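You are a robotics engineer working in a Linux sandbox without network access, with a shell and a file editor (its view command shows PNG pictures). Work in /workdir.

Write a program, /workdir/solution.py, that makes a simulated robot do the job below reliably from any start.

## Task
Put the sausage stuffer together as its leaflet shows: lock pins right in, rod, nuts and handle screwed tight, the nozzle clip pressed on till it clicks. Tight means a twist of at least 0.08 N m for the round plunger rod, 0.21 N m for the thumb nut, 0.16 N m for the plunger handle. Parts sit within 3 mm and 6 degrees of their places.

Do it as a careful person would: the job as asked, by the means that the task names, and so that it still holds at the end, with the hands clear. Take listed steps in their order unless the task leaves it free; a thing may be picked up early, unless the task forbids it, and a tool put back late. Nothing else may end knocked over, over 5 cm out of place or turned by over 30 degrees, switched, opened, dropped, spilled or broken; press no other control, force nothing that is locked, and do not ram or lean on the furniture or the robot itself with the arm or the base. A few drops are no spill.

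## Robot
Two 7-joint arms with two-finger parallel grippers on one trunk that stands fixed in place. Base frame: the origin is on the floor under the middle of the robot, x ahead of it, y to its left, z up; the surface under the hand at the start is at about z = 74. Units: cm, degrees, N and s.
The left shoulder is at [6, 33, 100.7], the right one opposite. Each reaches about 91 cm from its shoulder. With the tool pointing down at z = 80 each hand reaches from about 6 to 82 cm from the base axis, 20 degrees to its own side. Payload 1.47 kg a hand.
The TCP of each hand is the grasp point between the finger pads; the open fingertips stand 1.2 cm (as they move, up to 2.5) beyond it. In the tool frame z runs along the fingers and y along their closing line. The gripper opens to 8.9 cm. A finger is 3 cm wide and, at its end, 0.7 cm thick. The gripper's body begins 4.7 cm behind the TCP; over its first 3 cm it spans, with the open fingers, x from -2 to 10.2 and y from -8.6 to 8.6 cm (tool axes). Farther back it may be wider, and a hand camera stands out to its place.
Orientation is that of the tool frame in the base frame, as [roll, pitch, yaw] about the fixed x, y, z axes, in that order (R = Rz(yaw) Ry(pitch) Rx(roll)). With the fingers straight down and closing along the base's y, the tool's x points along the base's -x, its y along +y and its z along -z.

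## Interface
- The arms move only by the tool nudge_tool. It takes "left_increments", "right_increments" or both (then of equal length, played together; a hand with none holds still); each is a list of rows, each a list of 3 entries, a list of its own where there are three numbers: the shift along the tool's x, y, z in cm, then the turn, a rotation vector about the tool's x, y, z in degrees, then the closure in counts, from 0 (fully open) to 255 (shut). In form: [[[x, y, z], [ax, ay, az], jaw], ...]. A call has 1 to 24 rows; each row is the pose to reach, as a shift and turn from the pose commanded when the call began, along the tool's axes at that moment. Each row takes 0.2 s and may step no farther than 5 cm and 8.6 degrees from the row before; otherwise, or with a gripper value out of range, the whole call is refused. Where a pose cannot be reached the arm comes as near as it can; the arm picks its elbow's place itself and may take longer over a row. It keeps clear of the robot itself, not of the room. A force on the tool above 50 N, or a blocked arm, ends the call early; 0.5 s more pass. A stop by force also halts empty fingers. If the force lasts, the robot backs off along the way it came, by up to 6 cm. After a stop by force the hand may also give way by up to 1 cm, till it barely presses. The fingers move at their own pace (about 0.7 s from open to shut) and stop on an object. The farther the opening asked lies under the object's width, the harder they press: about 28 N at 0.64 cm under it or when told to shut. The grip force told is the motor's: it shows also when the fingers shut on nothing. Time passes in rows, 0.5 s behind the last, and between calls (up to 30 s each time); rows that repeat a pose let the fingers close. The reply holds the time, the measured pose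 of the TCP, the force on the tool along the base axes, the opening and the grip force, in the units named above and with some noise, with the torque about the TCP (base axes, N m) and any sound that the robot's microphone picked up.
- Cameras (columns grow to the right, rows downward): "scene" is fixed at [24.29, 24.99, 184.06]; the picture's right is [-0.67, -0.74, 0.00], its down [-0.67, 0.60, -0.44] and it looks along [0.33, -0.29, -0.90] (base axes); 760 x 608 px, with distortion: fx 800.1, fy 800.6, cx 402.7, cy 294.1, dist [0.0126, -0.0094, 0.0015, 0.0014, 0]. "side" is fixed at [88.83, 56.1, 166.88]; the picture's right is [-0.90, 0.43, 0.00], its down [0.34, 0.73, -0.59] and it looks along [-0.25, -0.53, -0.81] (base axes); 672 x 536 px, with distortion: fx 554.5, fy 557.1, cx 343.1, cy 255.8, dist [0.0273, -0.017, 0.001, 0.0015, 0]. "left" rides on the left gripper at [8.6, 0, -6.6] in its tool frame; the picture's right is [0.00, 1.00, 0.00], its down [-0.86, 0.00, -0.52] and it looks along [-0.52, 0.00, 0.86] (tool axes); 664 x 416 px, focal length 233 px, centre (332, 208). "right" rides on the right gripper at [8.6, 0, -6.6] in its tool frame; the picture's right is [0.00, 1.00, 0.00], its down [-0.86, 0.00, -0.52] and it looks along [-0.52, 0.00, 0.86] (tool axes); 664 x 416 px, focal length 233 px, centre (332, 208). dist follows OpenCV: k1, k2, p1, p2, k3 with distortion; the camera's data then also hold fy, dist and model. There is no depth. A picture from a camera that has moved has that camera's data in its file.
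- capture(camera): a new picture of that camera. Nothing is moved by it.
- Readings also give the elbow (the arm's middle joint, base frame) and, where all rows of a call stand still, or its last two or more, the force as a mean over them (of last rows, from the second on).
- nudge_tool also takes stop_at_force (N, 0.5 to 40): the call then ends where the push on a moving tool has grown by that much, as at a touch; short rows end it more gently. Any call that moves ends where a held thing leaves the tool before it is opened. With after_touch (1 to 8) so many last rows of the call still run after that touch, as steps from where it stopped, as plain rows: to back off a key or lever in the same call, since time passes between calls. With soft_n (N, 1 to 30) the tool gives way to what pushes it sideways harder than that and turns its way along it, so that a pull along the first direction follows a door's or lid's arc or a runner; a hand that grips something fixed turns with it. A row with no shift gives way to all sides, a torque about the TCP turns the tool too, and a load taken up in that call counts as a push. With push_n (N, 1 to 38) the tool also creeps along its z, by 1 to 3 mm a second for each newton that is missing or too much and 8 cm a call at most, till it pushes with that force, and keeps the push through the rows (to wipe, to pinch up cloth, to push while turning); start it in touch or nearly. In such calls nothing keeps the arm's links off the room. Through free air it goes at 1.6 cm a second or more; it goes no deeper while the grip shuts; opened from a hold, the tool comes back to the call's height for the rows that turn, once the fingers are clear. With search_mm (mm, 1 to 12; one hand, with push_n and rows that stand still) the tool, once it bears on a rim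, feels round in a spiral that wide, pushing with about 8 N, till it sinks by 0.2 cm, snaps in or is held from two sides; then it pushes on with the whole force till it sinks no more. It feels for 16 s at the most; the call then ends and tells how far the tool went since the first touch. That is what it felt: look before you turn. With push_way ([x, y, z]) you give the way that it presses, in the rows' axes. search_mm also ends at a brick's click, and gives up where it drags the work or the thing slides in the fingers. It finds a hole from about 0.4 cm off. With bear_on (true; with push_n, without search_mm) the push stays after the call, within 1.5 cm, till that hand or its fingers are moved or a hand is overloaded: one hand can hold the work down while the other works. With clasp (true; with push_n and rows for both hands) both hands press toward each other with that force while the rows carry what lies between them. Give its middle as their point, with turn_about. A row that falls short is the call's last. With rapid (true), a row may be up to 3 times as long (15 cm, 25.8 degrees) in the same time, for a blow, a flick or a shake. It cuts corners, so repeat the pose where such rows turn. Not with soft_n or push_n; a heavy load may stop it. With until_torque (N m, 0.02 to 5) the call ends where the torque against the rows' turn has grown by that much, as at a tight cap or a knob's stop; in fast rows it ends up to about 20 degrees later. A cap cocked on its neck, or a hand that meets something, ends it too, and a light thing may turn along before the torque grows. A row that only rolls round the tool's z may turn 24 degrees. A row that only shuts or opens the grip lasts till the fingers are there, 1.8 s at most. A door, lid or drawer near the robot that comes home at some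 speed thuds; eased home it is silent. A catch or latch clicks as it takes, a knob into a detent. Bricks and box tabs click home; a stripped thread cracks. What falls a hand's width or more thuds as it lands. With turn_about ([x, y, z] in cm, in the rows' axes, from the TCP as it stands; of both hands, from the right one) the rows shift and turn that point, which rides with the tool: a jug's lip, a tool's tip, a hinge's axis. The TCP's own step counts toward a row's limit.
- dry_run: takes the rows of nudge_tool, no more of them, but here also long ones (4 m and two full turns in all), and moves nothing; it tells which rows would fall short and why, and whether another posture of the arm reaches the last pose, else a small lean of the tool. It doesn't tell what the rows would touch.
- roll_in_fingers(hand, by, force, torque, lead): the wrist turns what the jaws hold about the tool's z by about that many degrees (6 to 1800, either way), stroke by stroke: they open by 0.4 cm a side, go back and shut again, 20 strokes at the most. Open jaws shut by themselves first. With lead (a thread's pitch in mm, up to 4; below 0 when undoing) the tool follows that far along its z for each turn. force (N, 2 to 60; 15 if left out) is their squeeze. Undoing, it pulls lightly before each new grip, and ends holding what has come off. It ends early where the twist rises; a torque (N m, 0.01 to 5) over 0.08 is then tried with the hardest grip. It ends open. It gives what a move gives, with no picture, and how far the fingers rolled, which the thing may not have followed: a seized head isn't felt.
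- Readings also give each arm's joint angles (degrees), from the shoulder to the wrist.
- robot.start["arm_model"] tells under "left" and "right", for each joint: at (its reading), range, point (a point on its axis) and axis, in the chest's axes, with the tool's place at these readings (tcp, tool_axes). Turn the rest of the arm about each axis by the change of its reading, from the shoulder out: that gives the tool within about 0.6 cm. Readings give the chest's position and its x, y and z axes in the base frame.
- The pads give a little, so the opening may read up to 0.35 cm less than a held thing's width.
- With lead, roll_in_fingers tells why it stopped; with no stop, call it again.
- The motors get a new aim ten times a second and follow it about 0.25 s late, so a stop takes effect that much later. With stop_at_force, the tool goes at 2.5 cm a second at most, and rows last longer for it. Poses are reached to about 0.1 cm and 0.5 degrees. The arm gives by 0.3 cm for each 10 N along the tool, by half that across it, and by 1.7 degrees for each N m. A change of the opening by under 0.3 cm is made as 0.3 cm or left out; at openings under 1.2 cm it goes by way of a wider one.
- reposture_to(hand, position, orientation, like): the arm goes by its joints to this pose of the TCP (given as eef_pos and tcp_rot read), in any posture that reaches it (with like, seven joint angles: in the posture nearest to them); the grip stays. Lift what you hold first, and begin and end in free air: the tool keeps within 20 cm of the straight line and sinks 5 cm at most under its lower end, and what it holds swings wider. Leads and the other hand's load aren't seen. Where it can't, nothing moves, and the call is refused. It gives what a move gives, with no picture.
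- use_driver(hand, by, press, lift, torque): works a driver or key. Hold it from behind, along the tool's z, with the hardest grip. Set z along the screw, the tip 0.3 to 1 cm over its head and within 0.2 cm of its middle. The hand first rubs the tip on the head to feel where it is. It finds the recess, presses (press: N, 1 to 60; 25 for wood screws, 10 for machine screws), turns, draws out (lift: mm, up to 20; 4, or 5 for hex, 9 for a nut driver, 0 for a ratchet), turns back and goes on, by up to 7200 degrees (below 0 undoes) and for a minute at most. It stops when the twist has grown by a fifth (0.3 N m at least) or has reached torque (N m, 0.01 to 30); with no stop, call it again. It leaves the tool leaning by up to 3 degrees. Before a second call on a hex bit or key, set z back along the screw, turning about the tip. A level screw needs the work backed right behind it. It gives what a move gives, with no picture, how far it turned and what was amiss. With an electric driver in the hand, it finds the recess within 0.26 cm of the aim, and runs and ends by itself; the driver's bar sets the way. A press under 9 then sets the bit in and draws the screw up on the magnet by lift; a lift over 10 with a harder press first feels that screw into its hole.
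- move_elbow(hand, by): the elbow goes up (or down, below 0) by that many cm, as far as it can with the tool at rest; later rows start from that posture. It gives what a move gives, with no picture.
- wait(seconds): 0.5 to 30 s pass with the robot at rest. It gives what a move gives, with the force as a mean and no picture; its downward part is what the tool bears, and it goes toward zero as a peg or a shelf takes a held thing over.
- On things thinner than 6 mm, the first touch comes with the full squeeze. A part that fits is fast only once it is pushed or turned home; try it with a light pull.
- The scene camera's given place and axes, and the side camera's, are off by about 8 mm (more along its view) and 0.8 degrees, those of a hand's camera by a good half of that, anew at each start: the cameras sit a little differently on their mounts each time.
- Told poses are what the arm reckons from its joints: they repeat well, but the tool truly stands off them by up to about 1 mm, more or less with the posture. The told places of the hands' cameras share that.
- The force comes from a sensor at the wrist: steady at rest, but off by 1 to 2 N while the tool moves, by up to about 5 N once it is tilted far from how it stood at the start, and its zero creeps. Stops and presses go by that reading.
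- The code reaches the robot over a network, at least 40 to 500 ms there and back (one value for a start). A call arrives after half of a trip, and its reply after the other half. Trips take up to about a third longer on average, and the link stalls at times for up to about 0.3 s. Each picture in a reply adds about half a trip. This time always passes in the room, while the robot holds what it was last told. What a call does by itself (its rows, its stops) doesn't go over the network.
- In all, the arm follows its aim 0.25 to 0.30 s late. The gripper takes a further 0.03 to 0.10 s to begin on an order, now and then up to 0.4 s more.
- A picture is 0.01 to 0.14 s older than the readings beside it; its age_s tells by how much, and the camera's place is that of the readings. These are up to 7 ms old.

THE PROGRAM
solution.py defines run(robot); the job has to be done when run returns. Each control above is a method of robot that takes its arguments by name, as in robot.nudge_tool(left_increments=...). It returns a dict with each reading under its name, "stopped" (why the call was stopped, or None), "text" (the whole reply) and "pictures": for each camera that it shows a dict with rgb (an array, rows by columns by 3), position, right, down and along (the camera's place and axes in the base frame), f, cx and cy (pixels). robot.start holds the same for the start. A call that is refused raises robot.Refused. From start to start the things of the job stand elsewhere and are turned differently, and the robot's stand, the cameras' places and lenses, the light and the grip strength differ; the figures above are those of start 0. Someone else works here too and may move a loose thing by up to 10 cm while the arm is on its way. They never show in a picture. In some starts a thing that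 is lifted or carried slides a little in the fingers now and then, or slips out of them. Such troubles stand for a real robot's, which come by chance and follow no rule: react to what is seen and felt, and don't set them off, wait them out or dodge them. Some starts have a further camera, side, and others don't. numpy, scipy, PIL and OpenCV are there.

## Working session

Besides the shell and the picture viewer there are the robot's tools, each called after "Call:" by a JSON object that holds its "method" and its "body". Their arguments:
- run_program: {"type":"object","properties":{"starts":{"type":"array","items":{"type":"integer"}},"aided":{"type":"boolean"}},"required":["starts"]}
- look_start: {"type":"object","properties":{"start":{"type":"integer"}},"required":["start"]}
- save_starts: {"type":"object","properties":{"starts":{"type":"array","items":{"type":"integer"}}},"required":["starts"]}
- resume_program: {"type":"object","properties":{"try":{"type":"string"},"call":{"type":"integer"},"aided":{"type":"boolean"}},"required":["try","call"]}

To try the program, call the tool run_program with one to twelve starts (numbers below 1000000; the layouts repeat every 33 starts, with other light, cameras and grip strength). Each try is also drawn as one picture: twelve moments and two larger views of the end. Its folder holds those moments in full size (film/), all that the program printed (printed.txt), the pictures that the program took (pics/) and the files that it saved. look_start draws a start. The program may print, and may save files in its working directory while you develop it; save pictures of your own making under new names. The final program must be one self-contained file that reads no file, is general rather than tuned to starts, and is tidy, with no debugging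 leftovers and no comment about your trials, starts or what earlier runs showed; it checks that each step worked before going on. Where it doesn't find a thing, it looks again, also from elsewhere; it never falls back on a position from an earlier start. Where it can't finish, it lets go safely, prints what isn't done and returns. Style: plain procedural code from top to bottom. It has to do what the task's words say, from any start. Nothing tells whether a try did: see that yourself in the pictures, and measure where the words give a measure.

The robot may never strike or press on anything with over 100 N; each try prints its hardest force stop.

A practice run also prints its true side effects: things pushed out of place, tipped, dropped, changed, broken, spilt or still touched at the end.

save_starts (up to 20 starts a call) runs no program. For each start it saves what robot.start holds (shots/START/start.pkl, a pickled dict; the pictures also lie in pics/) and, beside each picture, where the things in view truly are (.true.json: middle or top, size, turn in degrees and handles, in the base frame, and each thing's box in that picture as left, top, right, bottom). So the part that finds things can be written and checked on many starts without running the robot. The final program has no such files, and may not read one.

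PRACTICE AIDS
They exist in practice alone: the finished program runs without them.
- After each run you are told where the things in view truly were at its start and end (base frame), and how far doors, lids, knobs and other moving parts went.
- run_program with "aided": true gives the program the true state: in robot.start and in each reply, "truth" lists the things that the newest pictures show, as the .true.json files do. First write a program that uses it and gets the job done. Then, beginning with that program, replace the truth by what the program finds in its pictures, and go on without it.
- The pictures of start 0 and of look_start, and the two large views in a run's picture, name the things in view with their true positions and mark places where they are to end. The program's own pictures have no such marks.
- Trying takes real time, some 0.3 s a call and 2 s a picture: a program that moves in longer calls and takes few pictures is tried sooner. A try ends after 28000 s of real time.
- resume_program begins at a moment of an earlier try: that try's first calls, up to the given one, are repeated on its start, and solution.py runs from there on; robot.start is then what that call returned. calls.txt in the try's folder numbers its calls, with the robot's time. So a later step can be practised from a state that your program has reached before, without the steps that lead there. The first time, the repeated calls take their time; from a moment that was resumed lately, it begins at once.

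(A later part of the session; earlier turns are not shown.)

```bash
cd /workdir; ls; wc -l src/* dev/*.py; cat src/00_head* src/10_geom* src/20_parts* src/25_arm*
```

```text
dev
pics
runs
shots
solution.py
src
start0
tmp
    16 src/00_head.py
   218 src/10_geom.py
    76 src/20_parts.py
   136 src/25_arm.py
   152 src/30_vision.py
   203 src/40_motion.py
   117 src/50_sight.py
   218 src/60_grasp.py
   173 src/70_handling.py
   228 src/80_steps.py
     6 dev/a.py
    14 dev/b.py
    18 dev/build.py
    10 dev/c.py
    25 dev/col.py
    66 dev/common.py
    39 dev/dims.py
    23 dev/e.py
    25 dev/exp1.py
     9 dev/exp2.py
    79 dev/hooks.py
    14 dev/k.py
    11 dev/lib.py
    19 dev/m.py
    90 dev/meas.py
    10 dev/meas1.py
    36 dev/meas2.py
    74 dev/models0.py
     7 dev/tr.py
    22 dev/truthpose.py
    42 dev/v.py
    54 dev/x0.py
  2230 total
"""Assemble the sausage stuffer in the order of its leaflet.

Every part is described by a few boxes and tubes. The hand cameras find the parts by
fitting these shapes to the edges in their pictures, and the same shapes keep the
hands and arms clear of things. Units: cm, degrees, N. Poses are 4 x 4 matrices.
"""
import functools
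import itertools

import cv2
import numpy as np
from scipy.spatial.transform import Rotation

HANDS = ("left", "right")
OTHER = {"left": "right", "right": "left"}
X, Y, Z = np.eye(3)


# ---------------------------------------------------------------- poses

def shift(x=0.0, y=0.0, z=0.0):
    pose = np.eye(4)
    pose[:3, 3] = x, y, z
    return pose


def turn(x=0.0, y=0.0, z=0.0):
    """The pose that turns by a rotation vector."""
    pose = np.eye(4)
    angle = np.sqrt(x * x + y * y + z * z)
    if angle > 1e-9:
        cross = np.array([[0, -z, y], [z, 0, -x], [-y, x, 0]]) / angle
        angle = np.radians(angle)
        pose[:3, :3] += np.sin(angle) * cross + (1 - np.cos(angle)) * cross @ cross
    return pose


def inverse(pose):
    back = np.eye(4)
    back[:3, :3] = pose[:3, :3].T
    back[:3, 3] = -pose[:3, :3].T @ pose[:3, 3]
    return back


def apply(pose, points):
    return np.asarray(points, float) @ pose[:3, :3].T + pose[:3, 3]


def stepped(pose, step):
    """A pose after a shift and a turn, six numbers along its own axes."""
    return pose @ shift(*step[:3]) @ turn(*step[3:])


def step_between(start, end):
    change = inverse(start) @ end
    return np.r_[change[:3, 3], Rotation.from_matrix(change[:3, :3]).as_rotvec(degrees=True)]


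def unit(vectors):
    vectors = np.asarray(vectors, float)
    return vectors / (np.linalg.norm(vectors, axis=-1, keepdims=True) + 1e-12)


def aimed(place, z, x):
    """The pose at a place whose z axis is given and whose x axis is as near to x as can be."""
    pose = shift(*place)
    y = unit(np.cross(z, x))
    pose[:3, :3] = np.c_[np.cross(y, unit(z)), y, unit(z)]
    return pose


def heading(vector):
    return np.degrees(np.arctan2(vector[1], vector[0]))


def wrapped(angle, period=360.0):
    return (angle + period / 2) % period - period / 2


def ramp(values, zero, one):
    return np.clip((values - zero) / (one - zero), 0, 1)


def angle_between(one, two):
    return np.degrees(np.arccos(np.clip(unit(one) @ unit(two), -1, 1)))


# ---------------------------------------------------------------- shapes
# A shape holds points on its edges and the solids it is made of. An edge point is a row of
# place, tangent, the normals of its two faces, the radius of its rounding, and its colour.
# A solid is a row of its inverse pose, half sizes, outer radius and bore radius.

STEEL, RED, YELLOW, BLUE, BLACK, WHITE = range(6)
EDGE_STEP = 0.3


def edge_rows(place, tangent, first, second, radius, colour):
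    rows = np.zeros((len(place), 14))
    rows[:, 0:3], rows[:, 3:6], rows[:, 6:9], rows[:, 9:12] = place, tangent, first, second
    rows[:, 12], rows[:, 13] = radius, colour
    return rows


def straight_edge(start, end, first, second, radius, colour):
    start, end = np.array(start, float), np.array(end, float)
    count = max(2, int(np.linalg.norm(end - start) / EDGE_STEP))
    share = (np.arange(count)[:, None] + 0.5) / count
    radius = np.interp(share[:, 0], (0, 1), np.broadcast_to(radius, 2))
    return edge_rows(start + share * (end - start), unit(end - start), first, second, radius, colour)


def round_edge(radius, height, first, second, colour):
    """A circle about z between two faces whose normals rise from the outward direction by these angles."""
    count = max(14, int(2 * np.pi * radius / EDGE_STEP))
    angle = np.arange(count) * 2 * np.pi / count
    out = np.c_[np.cos(angle), np.sin(angle), np.zeros(count)]
    normals = [np.cos(rise) * out + np.sin(rise) * Z for rise in np.radians([first, second])]
    return edge_rows(radius * out + height * Z, np.cross(Z, out), *normals, 0, colour)


def shape(edges, middle=None, half=None, radius=99.0, bore=0.0):
    solids = np.zeros((0, 17))
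    if half is not None:
        solids = np.r_[shift(*-np.array(middle, float))[:3].ravel(), half, radius, bore][None]
    return {"edges": np.vstack(edges) if edges else np.zeros((0, 14)), "solids": solids}


def box(xs, ys, zs, colour=None, bevel=0.0):
    """A box between these limits. Without a colour it only takes up room."""
    limits = np.sort(np.array([xs, ys, zs], float))
    middle, half = limits.mean(1), np.diff(limits)[:, 0] / 2
    edges = []
    for along, one, two in itertools.product(range(3) if colour is not None else (), (-1, 1), (-1, 1)):
        axes = np.roll(np.eye(3), -along, 0) * [[1], [one], [two]]
        corner, reach = middle + (axes[1] + axes[2]) * (half - bevel), axes[0] * (half - bevel)
        edges.append(straight_edge(corner - reach, corner + reach, axes[1], axes[2], bevel, colour))
    return shape(edges, middle, half - 0.3 * bevel)


def tube(radius, low, high, colour=None, bore=0.0, top=None, chamfer=0.0):
    """A cylinder about z; with top, a cone that ends at that radius."""
    top, neck = radius if top is None else top, high - chamfer
    edges = []
    if colour is not None:
        edges = [round_edge(radius, low, 0, -90, colour), round_edge(top, neck, 0, 45 if chamfer else 90, colour),
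                 straight_edge(low * Z, neck * Z, 0, 0, (radius, top), colour), straight_edge(neck * Z, low * Z, 0, 0, (top, radius), colour)]
        edges += [round_edge(top - chamfer, high, 45, 90, colour)] if chamfer else []
        edges += [round_edge(bore, low, 180, -90, colour), round_edge(bore, high, 180, 90, colour)] if bore else []
    least = min(radius, top)
    body = shape(edges, (low + neck) / 2 * Z, (least, least, (neck - low) / 2), least, bore)
    return joined(body, tube(top - chamfer, neck - chamfer, high, bore=bore)) if chamfer else body


def hexagon(flats, low, high, colour):
    """A six-sided prism about z with two corners on the y axis."""
    edges = []
    for angle in range(0, 360, 60):
        spin, side = turn(z=angle), flats / 2 / np.sqrt(3)
        face, next_face = spin[:3, 0], turn(z=angle + 60)[:3, 0]
        a, b, c, d = apply(spin, [(flats / 2, y, z) for z in (low, high) for y in (-side, side)])
        edges += [straight_edge(a, b, face, (0, 0, -1), 0, colour), straight_edge(c, d, face, (0, 0, 1), 0, colour),
                  straight_edge(b, d, face, next_face, 0, colour)]
    return shape(edges, (0, 0, (low + high) / 2), (flats / 2, flats / 2, (high - low) / 2), flats / 2)


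def spot(radius, height=0.0, face=1):
    """The rim of a hole or a round mark on a face that looks along face * z."""
    return shape([round_edge(radius, height, 90 * face, 90 * face, STEEL)])


def patch(xs, ys, height):
    """The rim of a square hole or a label on a face that looks along z."""
    corners = [(xs[i], ys[j], height) for i, j in ((0, 0), (1, 0), (1, 1), (0, 1))]
    return shape([straight_edge(corners[k - 1], corners[k], (0, 0, 1), (0, 0, 1), 0, STEEL) for k in range(4)])


def moved_solids(solids, pose):
    solids = solids.copy()
    solids[:, :12] = (solids[:, :12].reshape(-1, 3, 4) @ inverse(pose)).reshape(-1, 12)
    return solids


def moved(model, pose):
    edges = model["edges"].copy()
    edges[:, :12] = (edges[:, :12].reshape(-1, 4, 3) @ pose[:3, :3].T).reshape(-1, 12)
    edges[:, :3] += pose[:3, 3]
    return {"edges": edges, "solids": moved_solids(model["solids"], pose)}


def joined(*models):
    return {key: np.vstack([model[key] for model in models]) for key in ("edges", "solids")}


def into_solids(solids, points):
    frames = solids[:, :12].reshape(-1, 3, 4)
    return frames[:, :, :3] @ np.asarray(points, float).T + frames[:, :, 3:]


def distances(solids, points):
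    """How far each solid is from each point; below zero where the point is inside."""
    local = into_solids(solids, points)
    radial = np.hypot(local[:, 0], local[:, 1])
    x, y, z = (np.abs(local) - solids[:, 12:15, None]).transpose(1, 0, 2)
    is_tube, bore = solids[:, 15, None] < 99, np.where(solids[:, 16, None] > 0, solids[:, 16, None], -99)
    x, y = np.where(is_tube, np.maximum(radial - solids[:, 15, None], bore - radial), x), np.where(is_tube, -99, y)
    return np.sqrt(np.maximum(x, 0) ** 2 + np.maximum(y, 0) ** 2 + np.maximum(z, 0) ** 2) + np.minimum(np.maximum(np.maximum(x, y), z), 0)


def gap(solids, balls):
    """The least room, up to 4 cm, between the solids and balls given as rows of centre and radius."""
    middle = balls[:, :3].mean(0)
    size = (np.linalg.norm(balls[:, :3] - middle, axis=1) + balls[:, 3]).max()
    near = solids[distances(solids, [middle])[:, 0] < size + 4]
    return (distances(near, balls[:, :3]) - balls[:, 3]).min(initial=4.0)


def hidden(solids, eye, points, margin=0.04, beyond=1.0):
    """Which sight lines from the eye to the points pass through a solid."""
    if not len(solids) or not len(points):
        return np.zeros(len(points), bool)
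    start = into_solids(solids, [eye])
    way = into_solids(solids, points) - start + 1e-9
    half = solids[:, 12:15, None] - margin
    one, two = (-half - start) / way, (half - start) / way
    enter = np.maximum(np.minimum(one, two).max(1), 0)
    leave = np.minimum(np.maximum(one, two).min(1), beyond)
    flat = way[:, 0] ** 2 + way[:, 1] ** 2
    middle = -(start[:, 0] * way[:, 0] + start[:, 1] * way[:, 1]) / flat
    miss = start[:, 0] ** 2 + start[:, 1] ** 2 - middle ** 2 * flat
    outer = np.sqrt(np.maximum((solids[:, 15, None] - margin) ** 2 - miss, 0) / flat)
    inner = np.sqrt(np.maximum((solids[:, 16, None] + margin) ** 2 - miss, 0) / flat)
    enter, leave = np.maximum(enter, middle - outer), np.minimum(leave, middle + outer)
    in_bore = (solids[:, 16, None] > 0) & (enter > middle - inner) & (leave < middle + inner)
    return ((enter < leave) & ~in_bore).any(0)


# ---------------------------------------------------------------- the kit
# Each part's axes lie as the base's do once it is fitted: z up, x away from the nozzle.

BENCH = 74.0
FORWARD, BACKWARD = turn(y=90), turn(y=-90)
SIDES = (1, -1)


def both_sides(model):
    return joined(model, moved(model, turn(z=180)))


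def base_shape():
    pieces = [box((-6.6, 6.6), (-10.8, 10.8), (0.24, 1.5), RED, 0.55), box((-6.6, 6.6), (-10.8, 10.8), (0, 1.0)),
              tube(4.7, 1.5, 6.0, RED), tube(4.0, 6.0, 7.4, STEEL, chamfer=0.21), spot(1.07, 7.4),
              patch((-6.1, -4.46), (-9.12, -4.08), 1.5), box((-5.0, -4.0), (-2.39, 2.39), (1.5, 5.7), RED),
              moved(spot(0.86, 5.0), shift(z=3.8) @ BACKWARD)]
    socket = joined(box((-1.2, 1.2), (-1.2, 1.2), (1.5, 4.8), RED), patch((-0.73, 0.73), (-0.73, 0.73), 4.8),
                    moved(spot(0.31, 1.2), shift(z=3.6) @ BACKWARD))
    for side in SIDES:
        pieces += [moved(socket, shift(y=8.2 * side)), box((-6.0, -5.52), (1.25 * side, 2.39 * side), (1.5, 5.7), RED),
                   box((-5.52, -5.0), (1.9 * side, 2.39 * side), (1.5, 5.7), RED)]
    return joined(*pieces)


def rack_shape():
    cup = joined(box((-1.37, 1.37), (-1.37, 1.37), (0.8, 4.0), STEEL), patch((-0.84, 0.84), (-0.84, 0.84), 4.0))
    return joined(box((-3.44, 3.44), (-7.45, 7.45), (0, 0.8), STEEL), *(moved(cup, shift(y=y)) for y in (-5, 0, 5)))


SHAPES = {
    "base": base_shape(),
    "gasket": tube(4.72, 0, 0.58, YELLOW, bore=4.09),
    "piston": joined(tube(3.96, 0.05, 0.98, WHITE), tube(3.25, 0.98, 2.0, WHITE, chamfer=0.17), tube(1.2, 2.0, 3.37, WHITE),
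                     tube(0.25, 3.37, 4.55, STEEL)),
    "seal": tube(4.0, 0, 0.78, BLUE, bore=3.33),
    "rod": joined(tube(0.7, 0, 11.4, STEEL), tube(0.25, 11.4, 12.7, STEEL)),
    "barrel": tube(4.35, 0, 10.0, STEEL, bore=4.07),
    "post": joined(box((-0.7, 0.7), (-0.7, 0.7), (0, 16.45), STEEL), tube(0.37, 16.45, 19.05, STEEL),
                   both_sides(moved(spot(0.3, 0.7), shift(z=2.1) @ BACKWARD))),
    "pin": moved(joined(hexagon(1.63, 0, 2.0, YELLOW), tube(0.2, 2.0, 5.0, STEEL)), FORWARD),
    "crossbar": joined(box((-1.6, 1.6), (-9.8, 9.8), (0, 1.38), RED, 0.06), spot(0.8, 1.38),
                       both_sides(moved(spot(0.5, 1.38), shift(y=8.2)))),
    "nut": joined(tube(1.47, 0.55, 1.77, BLACK), tube(0.94, 0, 0.55, BLACK), spot(0.41, 1.77), spot(0.41, 0, -1)),
    "handle": joined(box((-1.02, 1.02), (-4.75, 4.75), (1.42, 3.14), BLACK, 0.4), tube(1.08, 0, 1.42, BLACK), spot(0.31, 0, -1),
                     both_sides(box((-1.0, 1.0), (2.93, 4.75), (0, 1.42), BLACK, 0.48))),
    "nozzle": moved(joined(tube(1.8, 0, 0.42, WHITE), tube(1.18, 0.42, 9.22, WHITE, top=0.835), spot(0.65, 9.22)), BACKWARD),
    "clip": joined(box((-0.6, 0.6), (-2.95, 2.95), (0, 1.4), BLACK, 0.1), both_sides(box((-0.7, 0.7), (2.45, 2.95), (-1.37, 0), BLACK, 0.1))),
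    "rack": rack_shape(),
    "leaflet": joined(moved(box((0, 0.4), (-21, 21), (0, 30), WHITE), turn(y=25)), box((6, 20), (-21, 21), (0, 13))),
    "rails": both_sides(box((1.3, 2.1), (-11.0, 11.0), (0, 1.2))),
    "cradle": joined(box((-7.7, 0.3), (-2.0, 2.0), (0, 0.6)), *(box((x - 0.4, x + 0.4), (-1.8, 1.8), (0, 2.6)) for x in (-1.1, -6.9))),
}

SEATS = {
    "base": np.eye(4), "gasket": shift(z=6.0), "piston": shift(z=7.4), "seal": shift(z=8.4), "rod": shift(z=10.8), "barrel": shift(z=6.58),
    "post 1": shift(0, 8.2, 1.5), "post 2": shift(0, -8.2, 1.5), "pin 1": shift(-3.2, 8.2, 3.6), "pin 2": shift(-3.2, -8.2, 3.6),
    "crossbar": shift(z=17.95), "nut 1": shift(0, 8.2, 19.33), "nut 2": shift(0, -8.2, 19.33), "handle": shift(z=22.2),
    "nozzle": shift(-5.05, 0, 3.8), "clip": shift(-5.35, 0, 5.7),
}

ROUND = [turn(z=angle) for angle in range(0, 360, 15)]
TWO_WAYS = [np.eye(4), turn(z=180)]
SYMMETRIES = {"gasket": ROUND, "piston": ROUND, "seal": ROUND, "rod": ROUND, "barrel": ROUND, "nut": ROUND, "base": ROUND,
              "post": TWO_WAYS, "crossbar": TWO_WAYS, "handle": TWO_WAYS, "clip": TWO_WAYS,
              "pin": [turn(x=angle) for angle in range(0, 360, 60)], "nozzle": [turn(x=angle) for angle in range(0, 360, 30)]}


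def kind_of(name):
    return name.split()[0]


def shape_of(name):
    return SHAPES[kind_of(name)]


# ---------------------------------------------------------------- the arms

SHOULDERS = {"left": np.array([6.0, 33.0, 100.7]), "right": np.array([6.0, -33.0, 100.7])}
SIGNS = {"left": np.array([-1, 1, -1, 1, -1, 1, -1]), "right": np.ones(7)}
LOWEST, HIGHEST = np.array([-175, -116, -175, -3, -175, -95, -175]), np.array([175, 118, 175, 181, 175, 178, 175])
UPPER_ARM, FOREARM, WRIST, FLANGE = np.array([(5.25, 0, 29.3), (-7.75, 0, 34.25), (-7.6, 0, 9.7), (0, 0, 14.97)])
WIDEST = 8.88
DOWN = turn(y=180)


def about_y(angles):
    return Rotation.from_rotvec(np.outer(angles, (0, 1, 0)), degrees=True).as_matrix()


def about_z(angles):
    return Rotation.from_rotvec(np.outer(angles, (0, 0, 1)), degrees=True).as_matrix()


def forward(hand, postures):
    """For rows of joint angles: the tool's poses, the elbows and the wrists."""
    q = (np.atleast_2d(postures) * SIGNS[hand]).T
    axes = about_z(q[0]) @ about_y(q[1]) @ about_z(q[2])
    elbows = SHOULDERS[hand] + axes @ UPPER_ARM
    axes = axes @ about_y(q[3])
    wrists = elbows + axes @ FOREARM
    axes = axes @ about_z(q[4]) @ about_y(q[5])
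    tools = np.tile(np.eye(4), (len(axes), 1, 1))
    tools[:, :3, 3], tools[:, :3, :3] = wrists + axes @ (WRIST + FLANGE), axes @ about_z(q[6] + 180)
    return tools, elbows, wrists


def spare_reach(hand, tool):
    """How much farther the arm could stretch at this pose of the tool."""
    x, y, z = apply(inverse(tool), SHOULDERS[hand])
    return np.linalg.norm(UPPER_ARM) + np.linalg.norm(FOREARM) - np.hypot(z + WRIST[2] + FLANGE[2], np.hypot(x, y) + WRIST[0])


def postures_for(hand, tool):
    """Rows of joint angles that give this pose, one set for each angle of the last joint."""
    last = np.tile(np.arange(-172.0, 173, 2), 2)
    branch = np.repeat((1, -1), len(last) // 2)
    palm = tool[:3, :3] @ about_z(180 - last)
    wrist = tool[:3, 3] - SHOULDERS[hand] - palm @ (WRIST + FLANGE)
    upper, fore = np.linalg.norm(UPPER_ARM), np.linalg.norm(FOREARM)
    cosine = ((wrist ** 2).sum(1) - upper ** 2 - fore ** 2) / (2 * upper * fore)
    bend = np.degrees(np.arccos(np.clip(cosine, -1, 1))) + angle_between(UPPER_ARM, FOREARM)
    local = about_y(-bend) @ UPPER_ARM + FOREARM
    hinge = palm[:, :, 1]
    level = wrist - hinge * (wrist * hinge).sum(1, keepdims=True)
    along = local[:, 2] / np.linalg.norm(level, axis=1)
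    fine = (abs(cosine) < 1) & (abs(along) < 1)
    if not fine.any():
        return np.zeros((0, 7))
    last, branch, palm, wrist, bend, local, hinge, level, along = (
        values[fine] for values in (last, branch, palm, wrist, bend, local, hinge, level, along))
    z = along[:, None] * unit(level) + (branch * np.sqrt(1 - along ** 2))[:, None] * np.cross(hinge, unit(level))
    x = (wrist - local[:, 2:] * z) / local[:, :1]
    elbow = np.stack([x, np.cross(z, x), z], axis=2)
    top, end = elbow @ about_y(-bend), elbow.transpose(0, 2, 1) @ palm
    rest = np.c_[bend, np.degrees([np.arctan2(-end[:, 0, 1], end[:, 1, 1]), np.arctan2(-end[:, 2, 0], end[:, 2, 2])]).T, last]
    rows = np.vstack([np.c_[np.degrees([np.arctan2(s * top[:, 1, 2], s * top[:, 0, 2]), s * np.arccos(np.clip(top[:, 2, 2], -1, 1)),
                                        np.arctan2(s * top[:, 2, 1], -s * top[:, 2, 0])]).T, rest] for s in SIDES]) * SIGNS[hand]
    return rows[((rows > LOWEST + 3) & (rows < HIGHEST - 3)).all(1)]


def strain(hand, postures):
    """How awkward postures are: twisted, near a joint's stop or nearly straight."""
    margin = np.minimum(postures - LOWEST, HIGHEST - postures)
    twist = (postures[:, 2] / 45) ** 2 + (postures[:, 0] / 110) ** 2 + (postures[:, 4] / 110) ** 2
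    return twist + 2 * (ramp(margin, 30, 5) ** 2).sum(1) + 3 * ramp(postures[:, 3], 60, 25) ** 2


def fingertip(width):
    """How far the fingertips stand beyond the TCP."""
    return np.sqrt(5.5 ** 2 - (width / 2 - 0.9) ** 2) - 3.0


def pad_shape(width):
    y, tip = width / 2, fingertip(width)
    return both_sides(joined(box((-1.5, 1.5), (y, y + 0.7), (tip - 4, tip)), box((-0.8, 0.8), (y + 0.6, y + 1.3), (tip - 4, tip - 0.9))))


def linkage_shape(width):
    y, tip = width / 2, fingertip(width)
    return both_sides(joined(box((-1.45, 1.45), (y + 0.2, y + 1.9), (tip - 5.2, tip - 3.8)), box((-1.2, 1.2), (y, y + 3.4), (tip - 7, tip - 5.2)),
                             box((-0.7, 0.7), (y + 2, y + 5.2), (tip - 8.6, tip - 6.3))))


HOUSING = joined(box((-2.4, 2.9), (-5.1, 5.1), (-8.2, -4.85)), box((-3.7, 3.5), (-5.1, 5.1), (-15, -8.2)),
                 box((-5.6, -3.2), (-1.7, 1.7), (-11.8, -8.2)))
CAMERA = joined(box((7.1, 10.6), (-1.2, 1.2), (-9.9, -6.7)), box((3.5, 7.5), (-0.5, 0.5), (-12.6, -9.2)))


def skin(model, step, margin=0.0):
    """Balls all over a shape's surface, as rows of centre and radius."""
    points = []
    for solid in model["solids"]:
        xs, ys, zs = (np.linspace(-half, half, int(2 * half / step) + 2) for half in solid[12:15])
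        if solid[15] < 99:
            angles = np.linspace(0, 2 * np.pi, int(6 * solid[15] / step) + 4, endpoint=False)
            grid = np.array([(solid[15] * np.cos(angle), solid[15] * np.sin(angle), z) for angle in angles for z in zs])
        else:
            grid = np.array(list(itertools.product(xs, ys, zs)))
            grid = grid[(abs(grid) > solid[12:15] - 1e-6).any(1)]
        points.append(apply(inverse(solid[:12].reshape(3, 4)), grid))
    points = np.vstack(points)
    return np.c_[points, np.full(len(points), margin)]


HOUSING_SKIN = np.vstack([skin(HOUSING, 2.1, 0.6), skin(CAMERA, 1.8, 0.5), [(0, 0, z, 5.5) for z in (-18, -22, -26)]])


@functools.lru_cache(maxsize=None)
def finger_skin(width):
    return np.vstack([skin(pad_shape(width), 0.9), skin(linkage_shape(width), 1.5, 0.3)])


@functools.lru_cache(maxsize=None)
def linkage_skin(width):
    return np.vstack([skin(linkage_shape(width), 4, 0.3), skin(joined(HOUSING, CAMERA), 9, 0.6)])


@functools.lru_cache(maxsize=None)
def part_skin(kind):
    return skin(SHAPES[kind], 1.0)


def placed(balls, pose):
    return np.c_[apply(pose, balls[:, :3]), balls[:, 3]]


def forearm_balls(elbow, wrist):
    share = np.linspace(0, 1, 9)[:, None]
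    return np.c_[elbow + share * (wrist - elbow), np.interp(share, (0, 0.4, 0.8, 1), (8.5, 7, 6, 6.5))]
```

```bash
cd /workdir; cat src/30_vision* src/40_motion*
```

```text
# ---------------------------------------------------------------- pictures
# A view holds a hand camera's picture, the tool's pose and the opening when it was taken.

MOUNT = shift(8.62, 0, -6.6) @ turn(y=-31.1) @ turn(z=90)
mounts = {hand: MOUNT for hand in HANDS}
wood_tints = {}


def tints(rgb):
    """Red over green, green over blue and brightness, all as logarithms."""
    logs = np.log(cv2.GaussianBlur(rgb.astype(np.float32), (0, 0), 0.6) + 6)
    return logs[..., 0] - logs[..., 1], logs[..., 1] - logs[..., 2], logs[..., 1]


def learn_wood(hand, picture):
    """The bench fills most of the first picture; all colours are judged against it."""
    warm, yellow, _ = (plane[40:230, 130:530].ravel() for plane in tints(picture["rgb"]))
    tint = np.median(warm), np.median(yellow)
    for width in (0.15, 0.1, 0.06):
        near = np.hypot(warm - tint[0], yellow - tint[1]) < width
        tint = np.median(warm[near]), np.median(yellow[near])
    wood_tints[hand] = tint


def colour_maps(hand, rgb):
    """For each colour of the kit, how much each pixel looks like it."""
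    warm, yellow, light = tints(rgb)
    warm, yellow = warm - wood_tints[hand][0], yellow - wood_tints[hand][1]
    wood = (np.hypot(warm, yellow) < 0.11).astype(np.float32)
    level = np.median(light[wood > 0]) if wood.sum() > 500 else np.percentile(light, 70)
    total, weight = (cv2.resize(cv2.GaussianBlur(cv2.resize(plane, (42, 26), interpolation=cv2.INTER_AREA), (0, 0), 3),
                                wood.shape[::-1]) for plane in (wood * light, wood))
    light = light - (total + 0.05 * level) / (weight + 0.05)
    red = ramp(warm, 0.15, 0.55) * ramp(yellow, 0.4, 0.15)
    blue = ramp(-warm - yellow, 0.7, 1.2)
    black = ramp(-light - yellow, 0.6, 1.3) * ramp(warm, 0.3, 0.12) * (1 - blue)
    white = ramp(-yellow, 0.1, 0.26) * ramp(light, -0.35, 0.05) * ramp(warm, 0.15, 0) * (1 - blue)
    return np.dstack([0 * red, red, ramp(yellow, 0.15, 0.65), blue, black, white]).astype(np.float32)


def make_view(hand, picture, tool, width):
    rgb = cv2.GaussianBlur(picture["rgb"].astype(np.float32), (0, 0), 0.5)
    shades = np.dstack([rgb.mean(2), 1.6 * (rgb[..., 0] - rgb[..., 1]), 1.6 * (rgb[..., 1] - rgb[..., 2])])
    return {"hand": hand, "tool": tool, "width": width, "shades": shades, "colours": colour_maps(hand, picture["rgb"]),
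            "f": picture["f"], "centre": np.array([picture["cx"], picture["cy"]]) - 0.5}


def camera_of(view):
    return view["tool"] @ mounts[view["hand"]]


def pixels_of(view, seen):
    """The pixels of points that are given in the camera's axes."""
    return view["centre"] + view["f"] * seen[..., :2] / np.maximum(seen[..., 2:], 0.1)


def sample(image, pixels):
    flat = pixels.reshape(len(pixels), -1, 2).astype(np.float32)
    values = cv2.remap(image, flat, None, cv2.INTER_LINEAR, borderMode=cv2.BORDER_REPLICATE)
    return values.reshape(pixels.shape[:-1] + image.shape[2:])


def outline(view, model, pose, others, camera=None, thin=1):
    """The model's edge points that the camera can see, with their outward normals in the picture."""
    into_camera = inverse(camera_of(view) if camera is None else camera) @ pose
    eye = inverse(into_camera)[:3, 3]
    edges = model["edges"][::thin]
    sight = unit(eye - edges[:, :3])
    first, second = (edges[:, 6:9] * sight).sum(1), (edges[:, 9:12] * sight).sum(1)
    smooth = ~edges[:, 6:12].any(1)
    rim = smooth | ((first > 0) != (second > 0))
    keep = rim | ((np.minimum(first, second) > 0.15) & (edges[:, 12] < 0.12))
    edges, sight, rim, smooth = edges[keep], sight[keep], rim[keep], smooth[keep]
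    faces = edges[:, 6:9] + edges[:, 9:12]
    out = unit(np.cross(edges[:, 3:6], sight))
    out[(out * faces).sum(1) < 0] *= -1
    square = np.cross(edges[:, 3:6], np.cross(eye - edges[:, :3], edges[:, 3:6]))
    lean = np.minimum(edges[:, 12:13] / np.linalg.norm(square, axis=1, keepdims=True), 0.99)
    out = np.sqrt(1 - lean ** 2) * out + lean * unit(square)
    points = edges[:, :3] + edges[:, 12:13] * np.where(rim[:, None], out, unit(faces))
    seen = apply(into_camera, points)
    pixels = pixels_of(view, seen)
    along = pixels_of(view, apply(into_camera, points + 0.01 * edges[:, 3:6])) - pixels
    normals = unit(along[:, ::-1] * (1, -1))
    normals[(normals * (pixels_of(view, apply(into_camera, points + 0.01 * out)) - pixels)).sum(1) < 0] *= -1
    keep = (seen[:, 2] > 1) & (pixels > 4).all(1) & (pixels < np.array(view["shades"].shape[1::-1]) - 5).all(1)
    keep &= np.linalg.norm(np.cross(edges[:, 3:6], sight), axis=1) > 0.25
    keep[keep] = ~hidden(model["solids"], eye, points[keep] + 0.03 * sight[keep])
    keep[keep] = ~hidden(moved_solids(others, inverse(pose)), eye, points[keep] + 0.2 * sight[keep], margin=-0.03)
    free = rim.copy()
    free[keep] &= ~hidden(model["solids"], eye, points[keep] + 0.12 * out[keep], beyond=3)
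    return {"points": points[keep], "pixels": pixels[keep], "normals": normals[keep], "free": free[keep],
            "colour": np.where(free, edges[:, 13], STEEL)[keep].astype(int)}


def match_edges(view, edge, reach):
    """For each edge point, where along its normal the picture has an edge, and how clear that is."""
    offsets = np.arange(-reach - 2, reach + 2.1, 0.5)
    across = edge["normals"][:, None, ::-1] * (1, -1)
    line = edge["pixels"][:, None] + offsets[:, None] * edge["normals"][:, None]
    shades = sum(sample(view["shades"], line + side * across) for side in (-1.2, 0, 1.2)) / 3
    slope = np.linalg.norm(shades[:, 2:] - shades[:, :-2], axis=2)
    peak = (slope[:, 3:-3] >= slope[:, 2:-4]) & (slope[:, 3:-3] > slope[:, 4:-2])
    sharp = slope[:, 3:-3] - 0.35 * (slope[:, :-6] + slope[:, 6:])
    clear = np.maximum(sharp, 0) / (shades[:, 4:-4, 0] + 12)
    clear = clear / (clear + 0.06)
    for colour in set(edge["colour"]) - {STEEL}:
        rows = edge["colour"] == colour
        likeness = sample(np.ascontiguousarray(view["colours"][..., colour]), line[rows])
        clear[rows] *= 0.3 + 0.9 * np.clip(likeness[:, :-8] - likeness[:, 8:], -0.2, 0.8)
    best = (peak * clear * np.exp(-0.5 * (offsets[4:-4] / reach) ** 2)).argmax(1)
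    rows = np.arange(len(best))
    before, at, after = (slope[rows, best + k] for k in (2, 3, 4))
    fine = np.clip(0.25 * (after - before) / np.maximum(2 * at - before - after, 1e-6), -0.25, 0.25)
    return offsets[4:-4][best] + fine, (peak * clear)[rows, best]


def fit(scenes, spread, reaches, first=0.0):
    """Find the numbers that bring modelled edges onto the pictured ones.

    scenes(numbers) lists (view, camera, model, pose, other solids); the numbers are expected
    within their spread of zero. Returns them, the share of edges met, and their count.
    """
    spread = np.asarray(spread, float)
    numbers, share, count = first + np.zeros(len(spread)), 0.0, 0
    for reach in reaches:
        now = scenes(numbers)
        nudged = [scenes(numbers + 1e-3 * row) for row in np.eye(len(spread))]
        slopes, misses, weights = [], [], []
        for index, (view, camera, model, pose, others) in enumerate(now):
            edge = outline(view, model, pose, others, camera)
            if len(edge["points"]) < 4:
                continue
            miss, clear = match_edges(view, edge, reach)
            moves = [pixels_of(view, apply(inverse(scene[index][1]) @ scene[index][3], edge["points"])) - edge["pixels"]
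                     for scene in nudged]
            slopes.append((np.array(moves) * edge["normals"]).sum(2).T / 1e-3)
            misses.append(miss)
            weights.append(clear ** 2)
        if not slopes:
            return numbers, 0.0, 0
        slopes, misses, weights = np.vstack(slopes), np.hstack(misses), np.hstack(weights)
        step = np.zeros(len(spread))
        for scale in np.linspace(reach, max(0.5, reach / 5), 5):
            trust = weights / (1 + ((misses - slopes @ step) / scale) ** 2) ** 2
            step = np.linalg.solve((slopes.T * trust) @ slopes + np.diag(spread ** -2), slopes.T @ (trust * misses) - numbers / spread ** 2)
        numbers = numbers + step
        share = np.mean(ramp(np.sqrt(weights), 0.15, 0.5) * ramp(abs(misses - slopes @ step), 1.6, 0.8))
        count = len(misses)
    return numbers, share, count


# ---------------------------------------------------------------- what is known, and moving about

link = {}        # the robot, and the hand that was used last
arms = {}        # for each hand its latest readings and the pose that it was told to hold
places = {}      # the pose of each thing that lies or stands somewhere
held = {}        # for each hand with a part in it, the part's name and its pose in the tool's frame
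lost = {}        # for each part whose place is not known, where it was last
fitted = []      # the parts that are on the base

ROOM = joined(box((20, 140), (-120, 120), (40, BENCH)), box((-40, 140), (-90, -54), (40, 200)), box((-30, 14), (-14, 14), (40, 150)))


class Trouble(Exception):
    """A step did not go as planned."""


def take_readings(reply):
    for hand in HANDS:
        pose = shift(*reply[hand + "_eef_pos"])
        pose[:3, :3] = Rotation.from_euler("xyz", reply[hand + "_tcp_rot"], degrees=True).as_matrix()
        arms.setdefault(hand, {"aim": pose, "jaw": 0, "crept": False}).update(
            pose=pose, joints=np.array(reply[hand + "_joint angles"]), width=reply[hand + "_grip_width"],
            squeeze=reply[hand + "_grip_force"], force=np.array(reply[hand + "_wrist_force"]), torque=np.array(reply[hand + "_torque"]))


def order(control, **arguments):
    reply = getattr(link["robot"], control)(**arguments)
    take_readings(reply)
    return reply


def check_loads():
    """Notice a part that has slipped out of the fingers."""
    for hand, (name, grip) in list(held.items()):
        if arms[hand]["jaw"] == 255 and arms[hand]["width"] < 0.5 * arms[hand]["gripped"]:
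            del held[hand]
            lost[name] = (arms[hand]["pose"] @ grip)[:3, 3]
            raise Trouble(f"the {name} slipped out of the fingers")


def nudge(hand, steps, **options):
    """Play rows of six numbers each, counted from the pose that the hand was told to hold."""
    arm = arms[hand]
    rows = [[[float(value) for value in step[:3]], [float(value) for value in step[3:]], arm["jaw"]] for step in steps]
    reply = order("nudge_tool", **{hand + "_increments": rows}, **options)
    arm["aim"] = stepped(arm["aim"], steps[-1])
    miss = abs(step_between(arm["aim"], arm["pose"]))
    if reply["stopped"] or arm["crept"] or "push_n" in options or any("out of reach" in key for key in reply) or miss[3:].max() > 4:
        arm["aim"] = arm["pose"]
    arm["crept"] = "push_n" in options or (arm["crept"] and not np.any(steps))
    check_loads()
    return reply


def glide(hand, goal, pace=2.0, **options):
    """Move the tool in a straight line, by at most pace cm a row. Returns whether it got there."""
    for _ in range(12):
        step, crept = step_between(arms[hand]["aim"], goal), arms[hand]["crept"]
        count = int(max(np.linalg.norm(step[:3]) / pace, np.linalg.norm(step[3:]) / 6)) + 1
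        stopped = nudge(hand, [step * row / count for row in range(1, min(count, 24) + 1)], **options)["stopped"]
        if stopped and "left the tool" not in stopped:
            return False
        if count <= 24 and not stopped and not crept:
            break
    return np.linalg.norm(arms[hand]["pose"][:3, 3] - goal[:3, 3]) < 0.8


def set_jaws(hand, width):
    arms[hand]["jaw"] = int(np.clip(round(255 * (1 - width / WIDEST)), 0, 255))
    return nudge(hand, [np.zeros(6)])


def hand_solids(hand, tool):
    """The hand and what it holds."""
    width = arms[hand]["width"]
    load = [moved(shape_of(held[hand][0]), held[hand][1])] if hand in held else []
    return moved_solids(joined(pad_shape(width), linkage_shape(width), HOUSING, *load)["solids"], tool)


def arm_solids(hand):
    (tool,), (elbow,), (wrist,) = forward(hand, arms[hand]["joints"])
    forearm = moved(tube(7, -6, np.linalg.norm(wrist - elbow) + 6), aimed(elbow, wrist - elbow, (0, 1, 0)))
    return np.vstack([hand_solids(hand, tool), joined(forearm, moved(joined(CAMERA, tube(5.5, -30, -15)), tool))["solids"]])


def solids_of(names):
    return np.vstack([np.zeros((0, 17))] + [moved_solids(shape_of(name)["solids"], places[name]) for name in names])


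def obstacles(*without):
    return np.vstack([ROOM["solids"], solids_of(name for name in places if name not in without)])


def hand_gap(solids, tool, width):
    return min(gap(solids, placed(finger_skin(round(width, 1)), tool)), gap(solids, placed(HOUSING_SKIN, tool)))


def arm_gap(hand, posture, solids):
    """The room round the whole arm, with its load, in this posture."""
    (tool,), (elbow,), (wrist,) = forward(hand, posture)
    load = [gap(solids, placed(part_skin(kind_of(held[hand][0])), tool @ held[hand][1]))] if hand in held else []
    return min(hand_gap(solids, tool, arms[hand]["width"]), gap(solids, forearm_balls(elbow, wrist)), *load)


def best_posture(hand, tool, solids=None, like=None):
    """The least awkward posture for a pose, and its cost. With like, one that is near that posture."""
    postures = postures_for(hand, tool)
    costs = strain(hand, postures)
    if like is not None:
        costs = 0.1 * costs + (((postures - like) / 30) ** 2).sum(1)
    best = None, np.inf
    for index in np.argsort(costs)[:60:3]:
        if costs[index] >= best[1]:
            break
        _, (elbow,), (wrist,) = forward(hand, postures[index])
        room = 4.0 if solids is None else gap(solids, forearm_balls(elbow, wrist))
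        if room > 0 and costs[index] + (4 - room) / 2 < best[1]:
            best = postures[index], costs[index] + (4 - room) / 2
    return best


def raised(hand, posture, height):
    """A like posture with the tool higher up, drawn in as far as the arm's reach demands."""
    tool = shift(z=height) @ forward(hand, posture)[0][0]
    while spare_reach(hand, tool) < 2 and tool[0, 3] > 25:
        tool = shift(*unit((SHOULDERS[hand] - tool[:3, 3]) * (1, 1, 0))) @ tool
    higher = best_posture(hand, tool, like=posture)[0]
    return posture if higher is None else higher


def route_risk(hand, route, solids):
    """By how much the arm lacks the room that it should have on its way through these postures."""
    way = np.vstack([np.linspace(one, two, int(abs(two - one).max() / 2.5) + 2) for one, two in zip(route, route[1:])])
    tools = forward(hand, way)[0]
    ends = [(0.8 * arm_gap(hand, way[end], solids), tools[end, :3, 3]) for end in (0, -1)]
    risk, skip = 0.0, 0
    for posture, tool in zip(way, tools):
        skip -= 1
        if skip < 0:
            need = min(2.5, *(min(room, 1.0) + 0.12 * np.linalg.norm(tool[:3, 3] - place) for room, place in ends))
            room = arm_gap(hand, posture, solids)
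            risk, skip = max(risk, need - room), int(room >= 4)
        if risk > 3:
            break
    return risk


def routes(hand, start, end):
    yield [start, end]
    for height in (7, 14):
        yield [start, raised(hand, (start + end) / 2, height), end]
    for height in (6, 12, 20, 28):
        one, two = raised(hand, start, height), raised(hand, end, height)
        yield from ([start, one, end], [start, two, end], [start, one, two, end], [start, one, raised(hand, (one + two) / 2, 8), two, end])


def repose(hand, tool, posture):
    """Go by the joints to a pose; where the robot refuses that, in shorter stages."""
    angles = Rotation.from_matrix(tool[:3, :3]).as_euler("xyz", degrees=True)
    try:
        blocked = order("reposture_to", hand=hand, position=tool[:3, 3].tolist(), orientation=angles.tolist(), like=posture.tolist())["stopped"]
    except link["robot"].Refused:
        if abs(posture - arms[hand]["joints"]).max() > 25:
            middle = (posture + arms[hand]["joints"]) / 2
            repose(hand, forward(hand, middle)[0][0], middle)
            return repose(hand, tool, posture)
        blocked = not glide(hand, tool, stop_at_force=10)
    blocked = blocked or np.linalg.norm(arms[hand]["force"]) > 14
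    arms[hand].update(aim=arms[hand]["pose"] if blocked else tool, crept=False)
    check_loads()
    if blocked:
        raise Trouble(f"the {hand} arm met something on its way")


def travel(hand, tool, posture=None):
    """Bring the tool to a pose in free air, round whatever is in the way."""
    solids = np.vstack([obstacles(), arm_solids(OTHER[hand])])
    end = best_posture(hand, tool, solids, posture)[0]
    if end is None or arm_gap(hand, end, solids) < 0:
        raise Trouble(f"the {hand} arm cannot reach where it should go")
    best = np.inf, None
    for route in routes(hand, arms[hand]["joints"], end):
        best = min(best, (route_risk(hand, route, solids), route), key=lambda pair: pair[0])
        if best[0] <= 0:
            break
    if best[0] > 1.5:
        raise Trouble(f"the {hand} arm has no clear way")
    for via in best[1][1:-1]:
        repose(hand, forward(hand, via)[0][0], via)
    repose(hand, tool, end)


def rest_pose(hand):
    return shift(34, SHOULDERS[hand][1] * 0.95, 104) @ turn(z=180) @ DOWN


def make_way_for(hand):
    """Send the other arm back to its own side."""
    other = OTHER[hand]
    if np.linalg.norm(arms[other]["pose"][:3, 3] - rest_pose(other)[:3, 3]) > 2:
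        travel(other, rest_pose(other))
```

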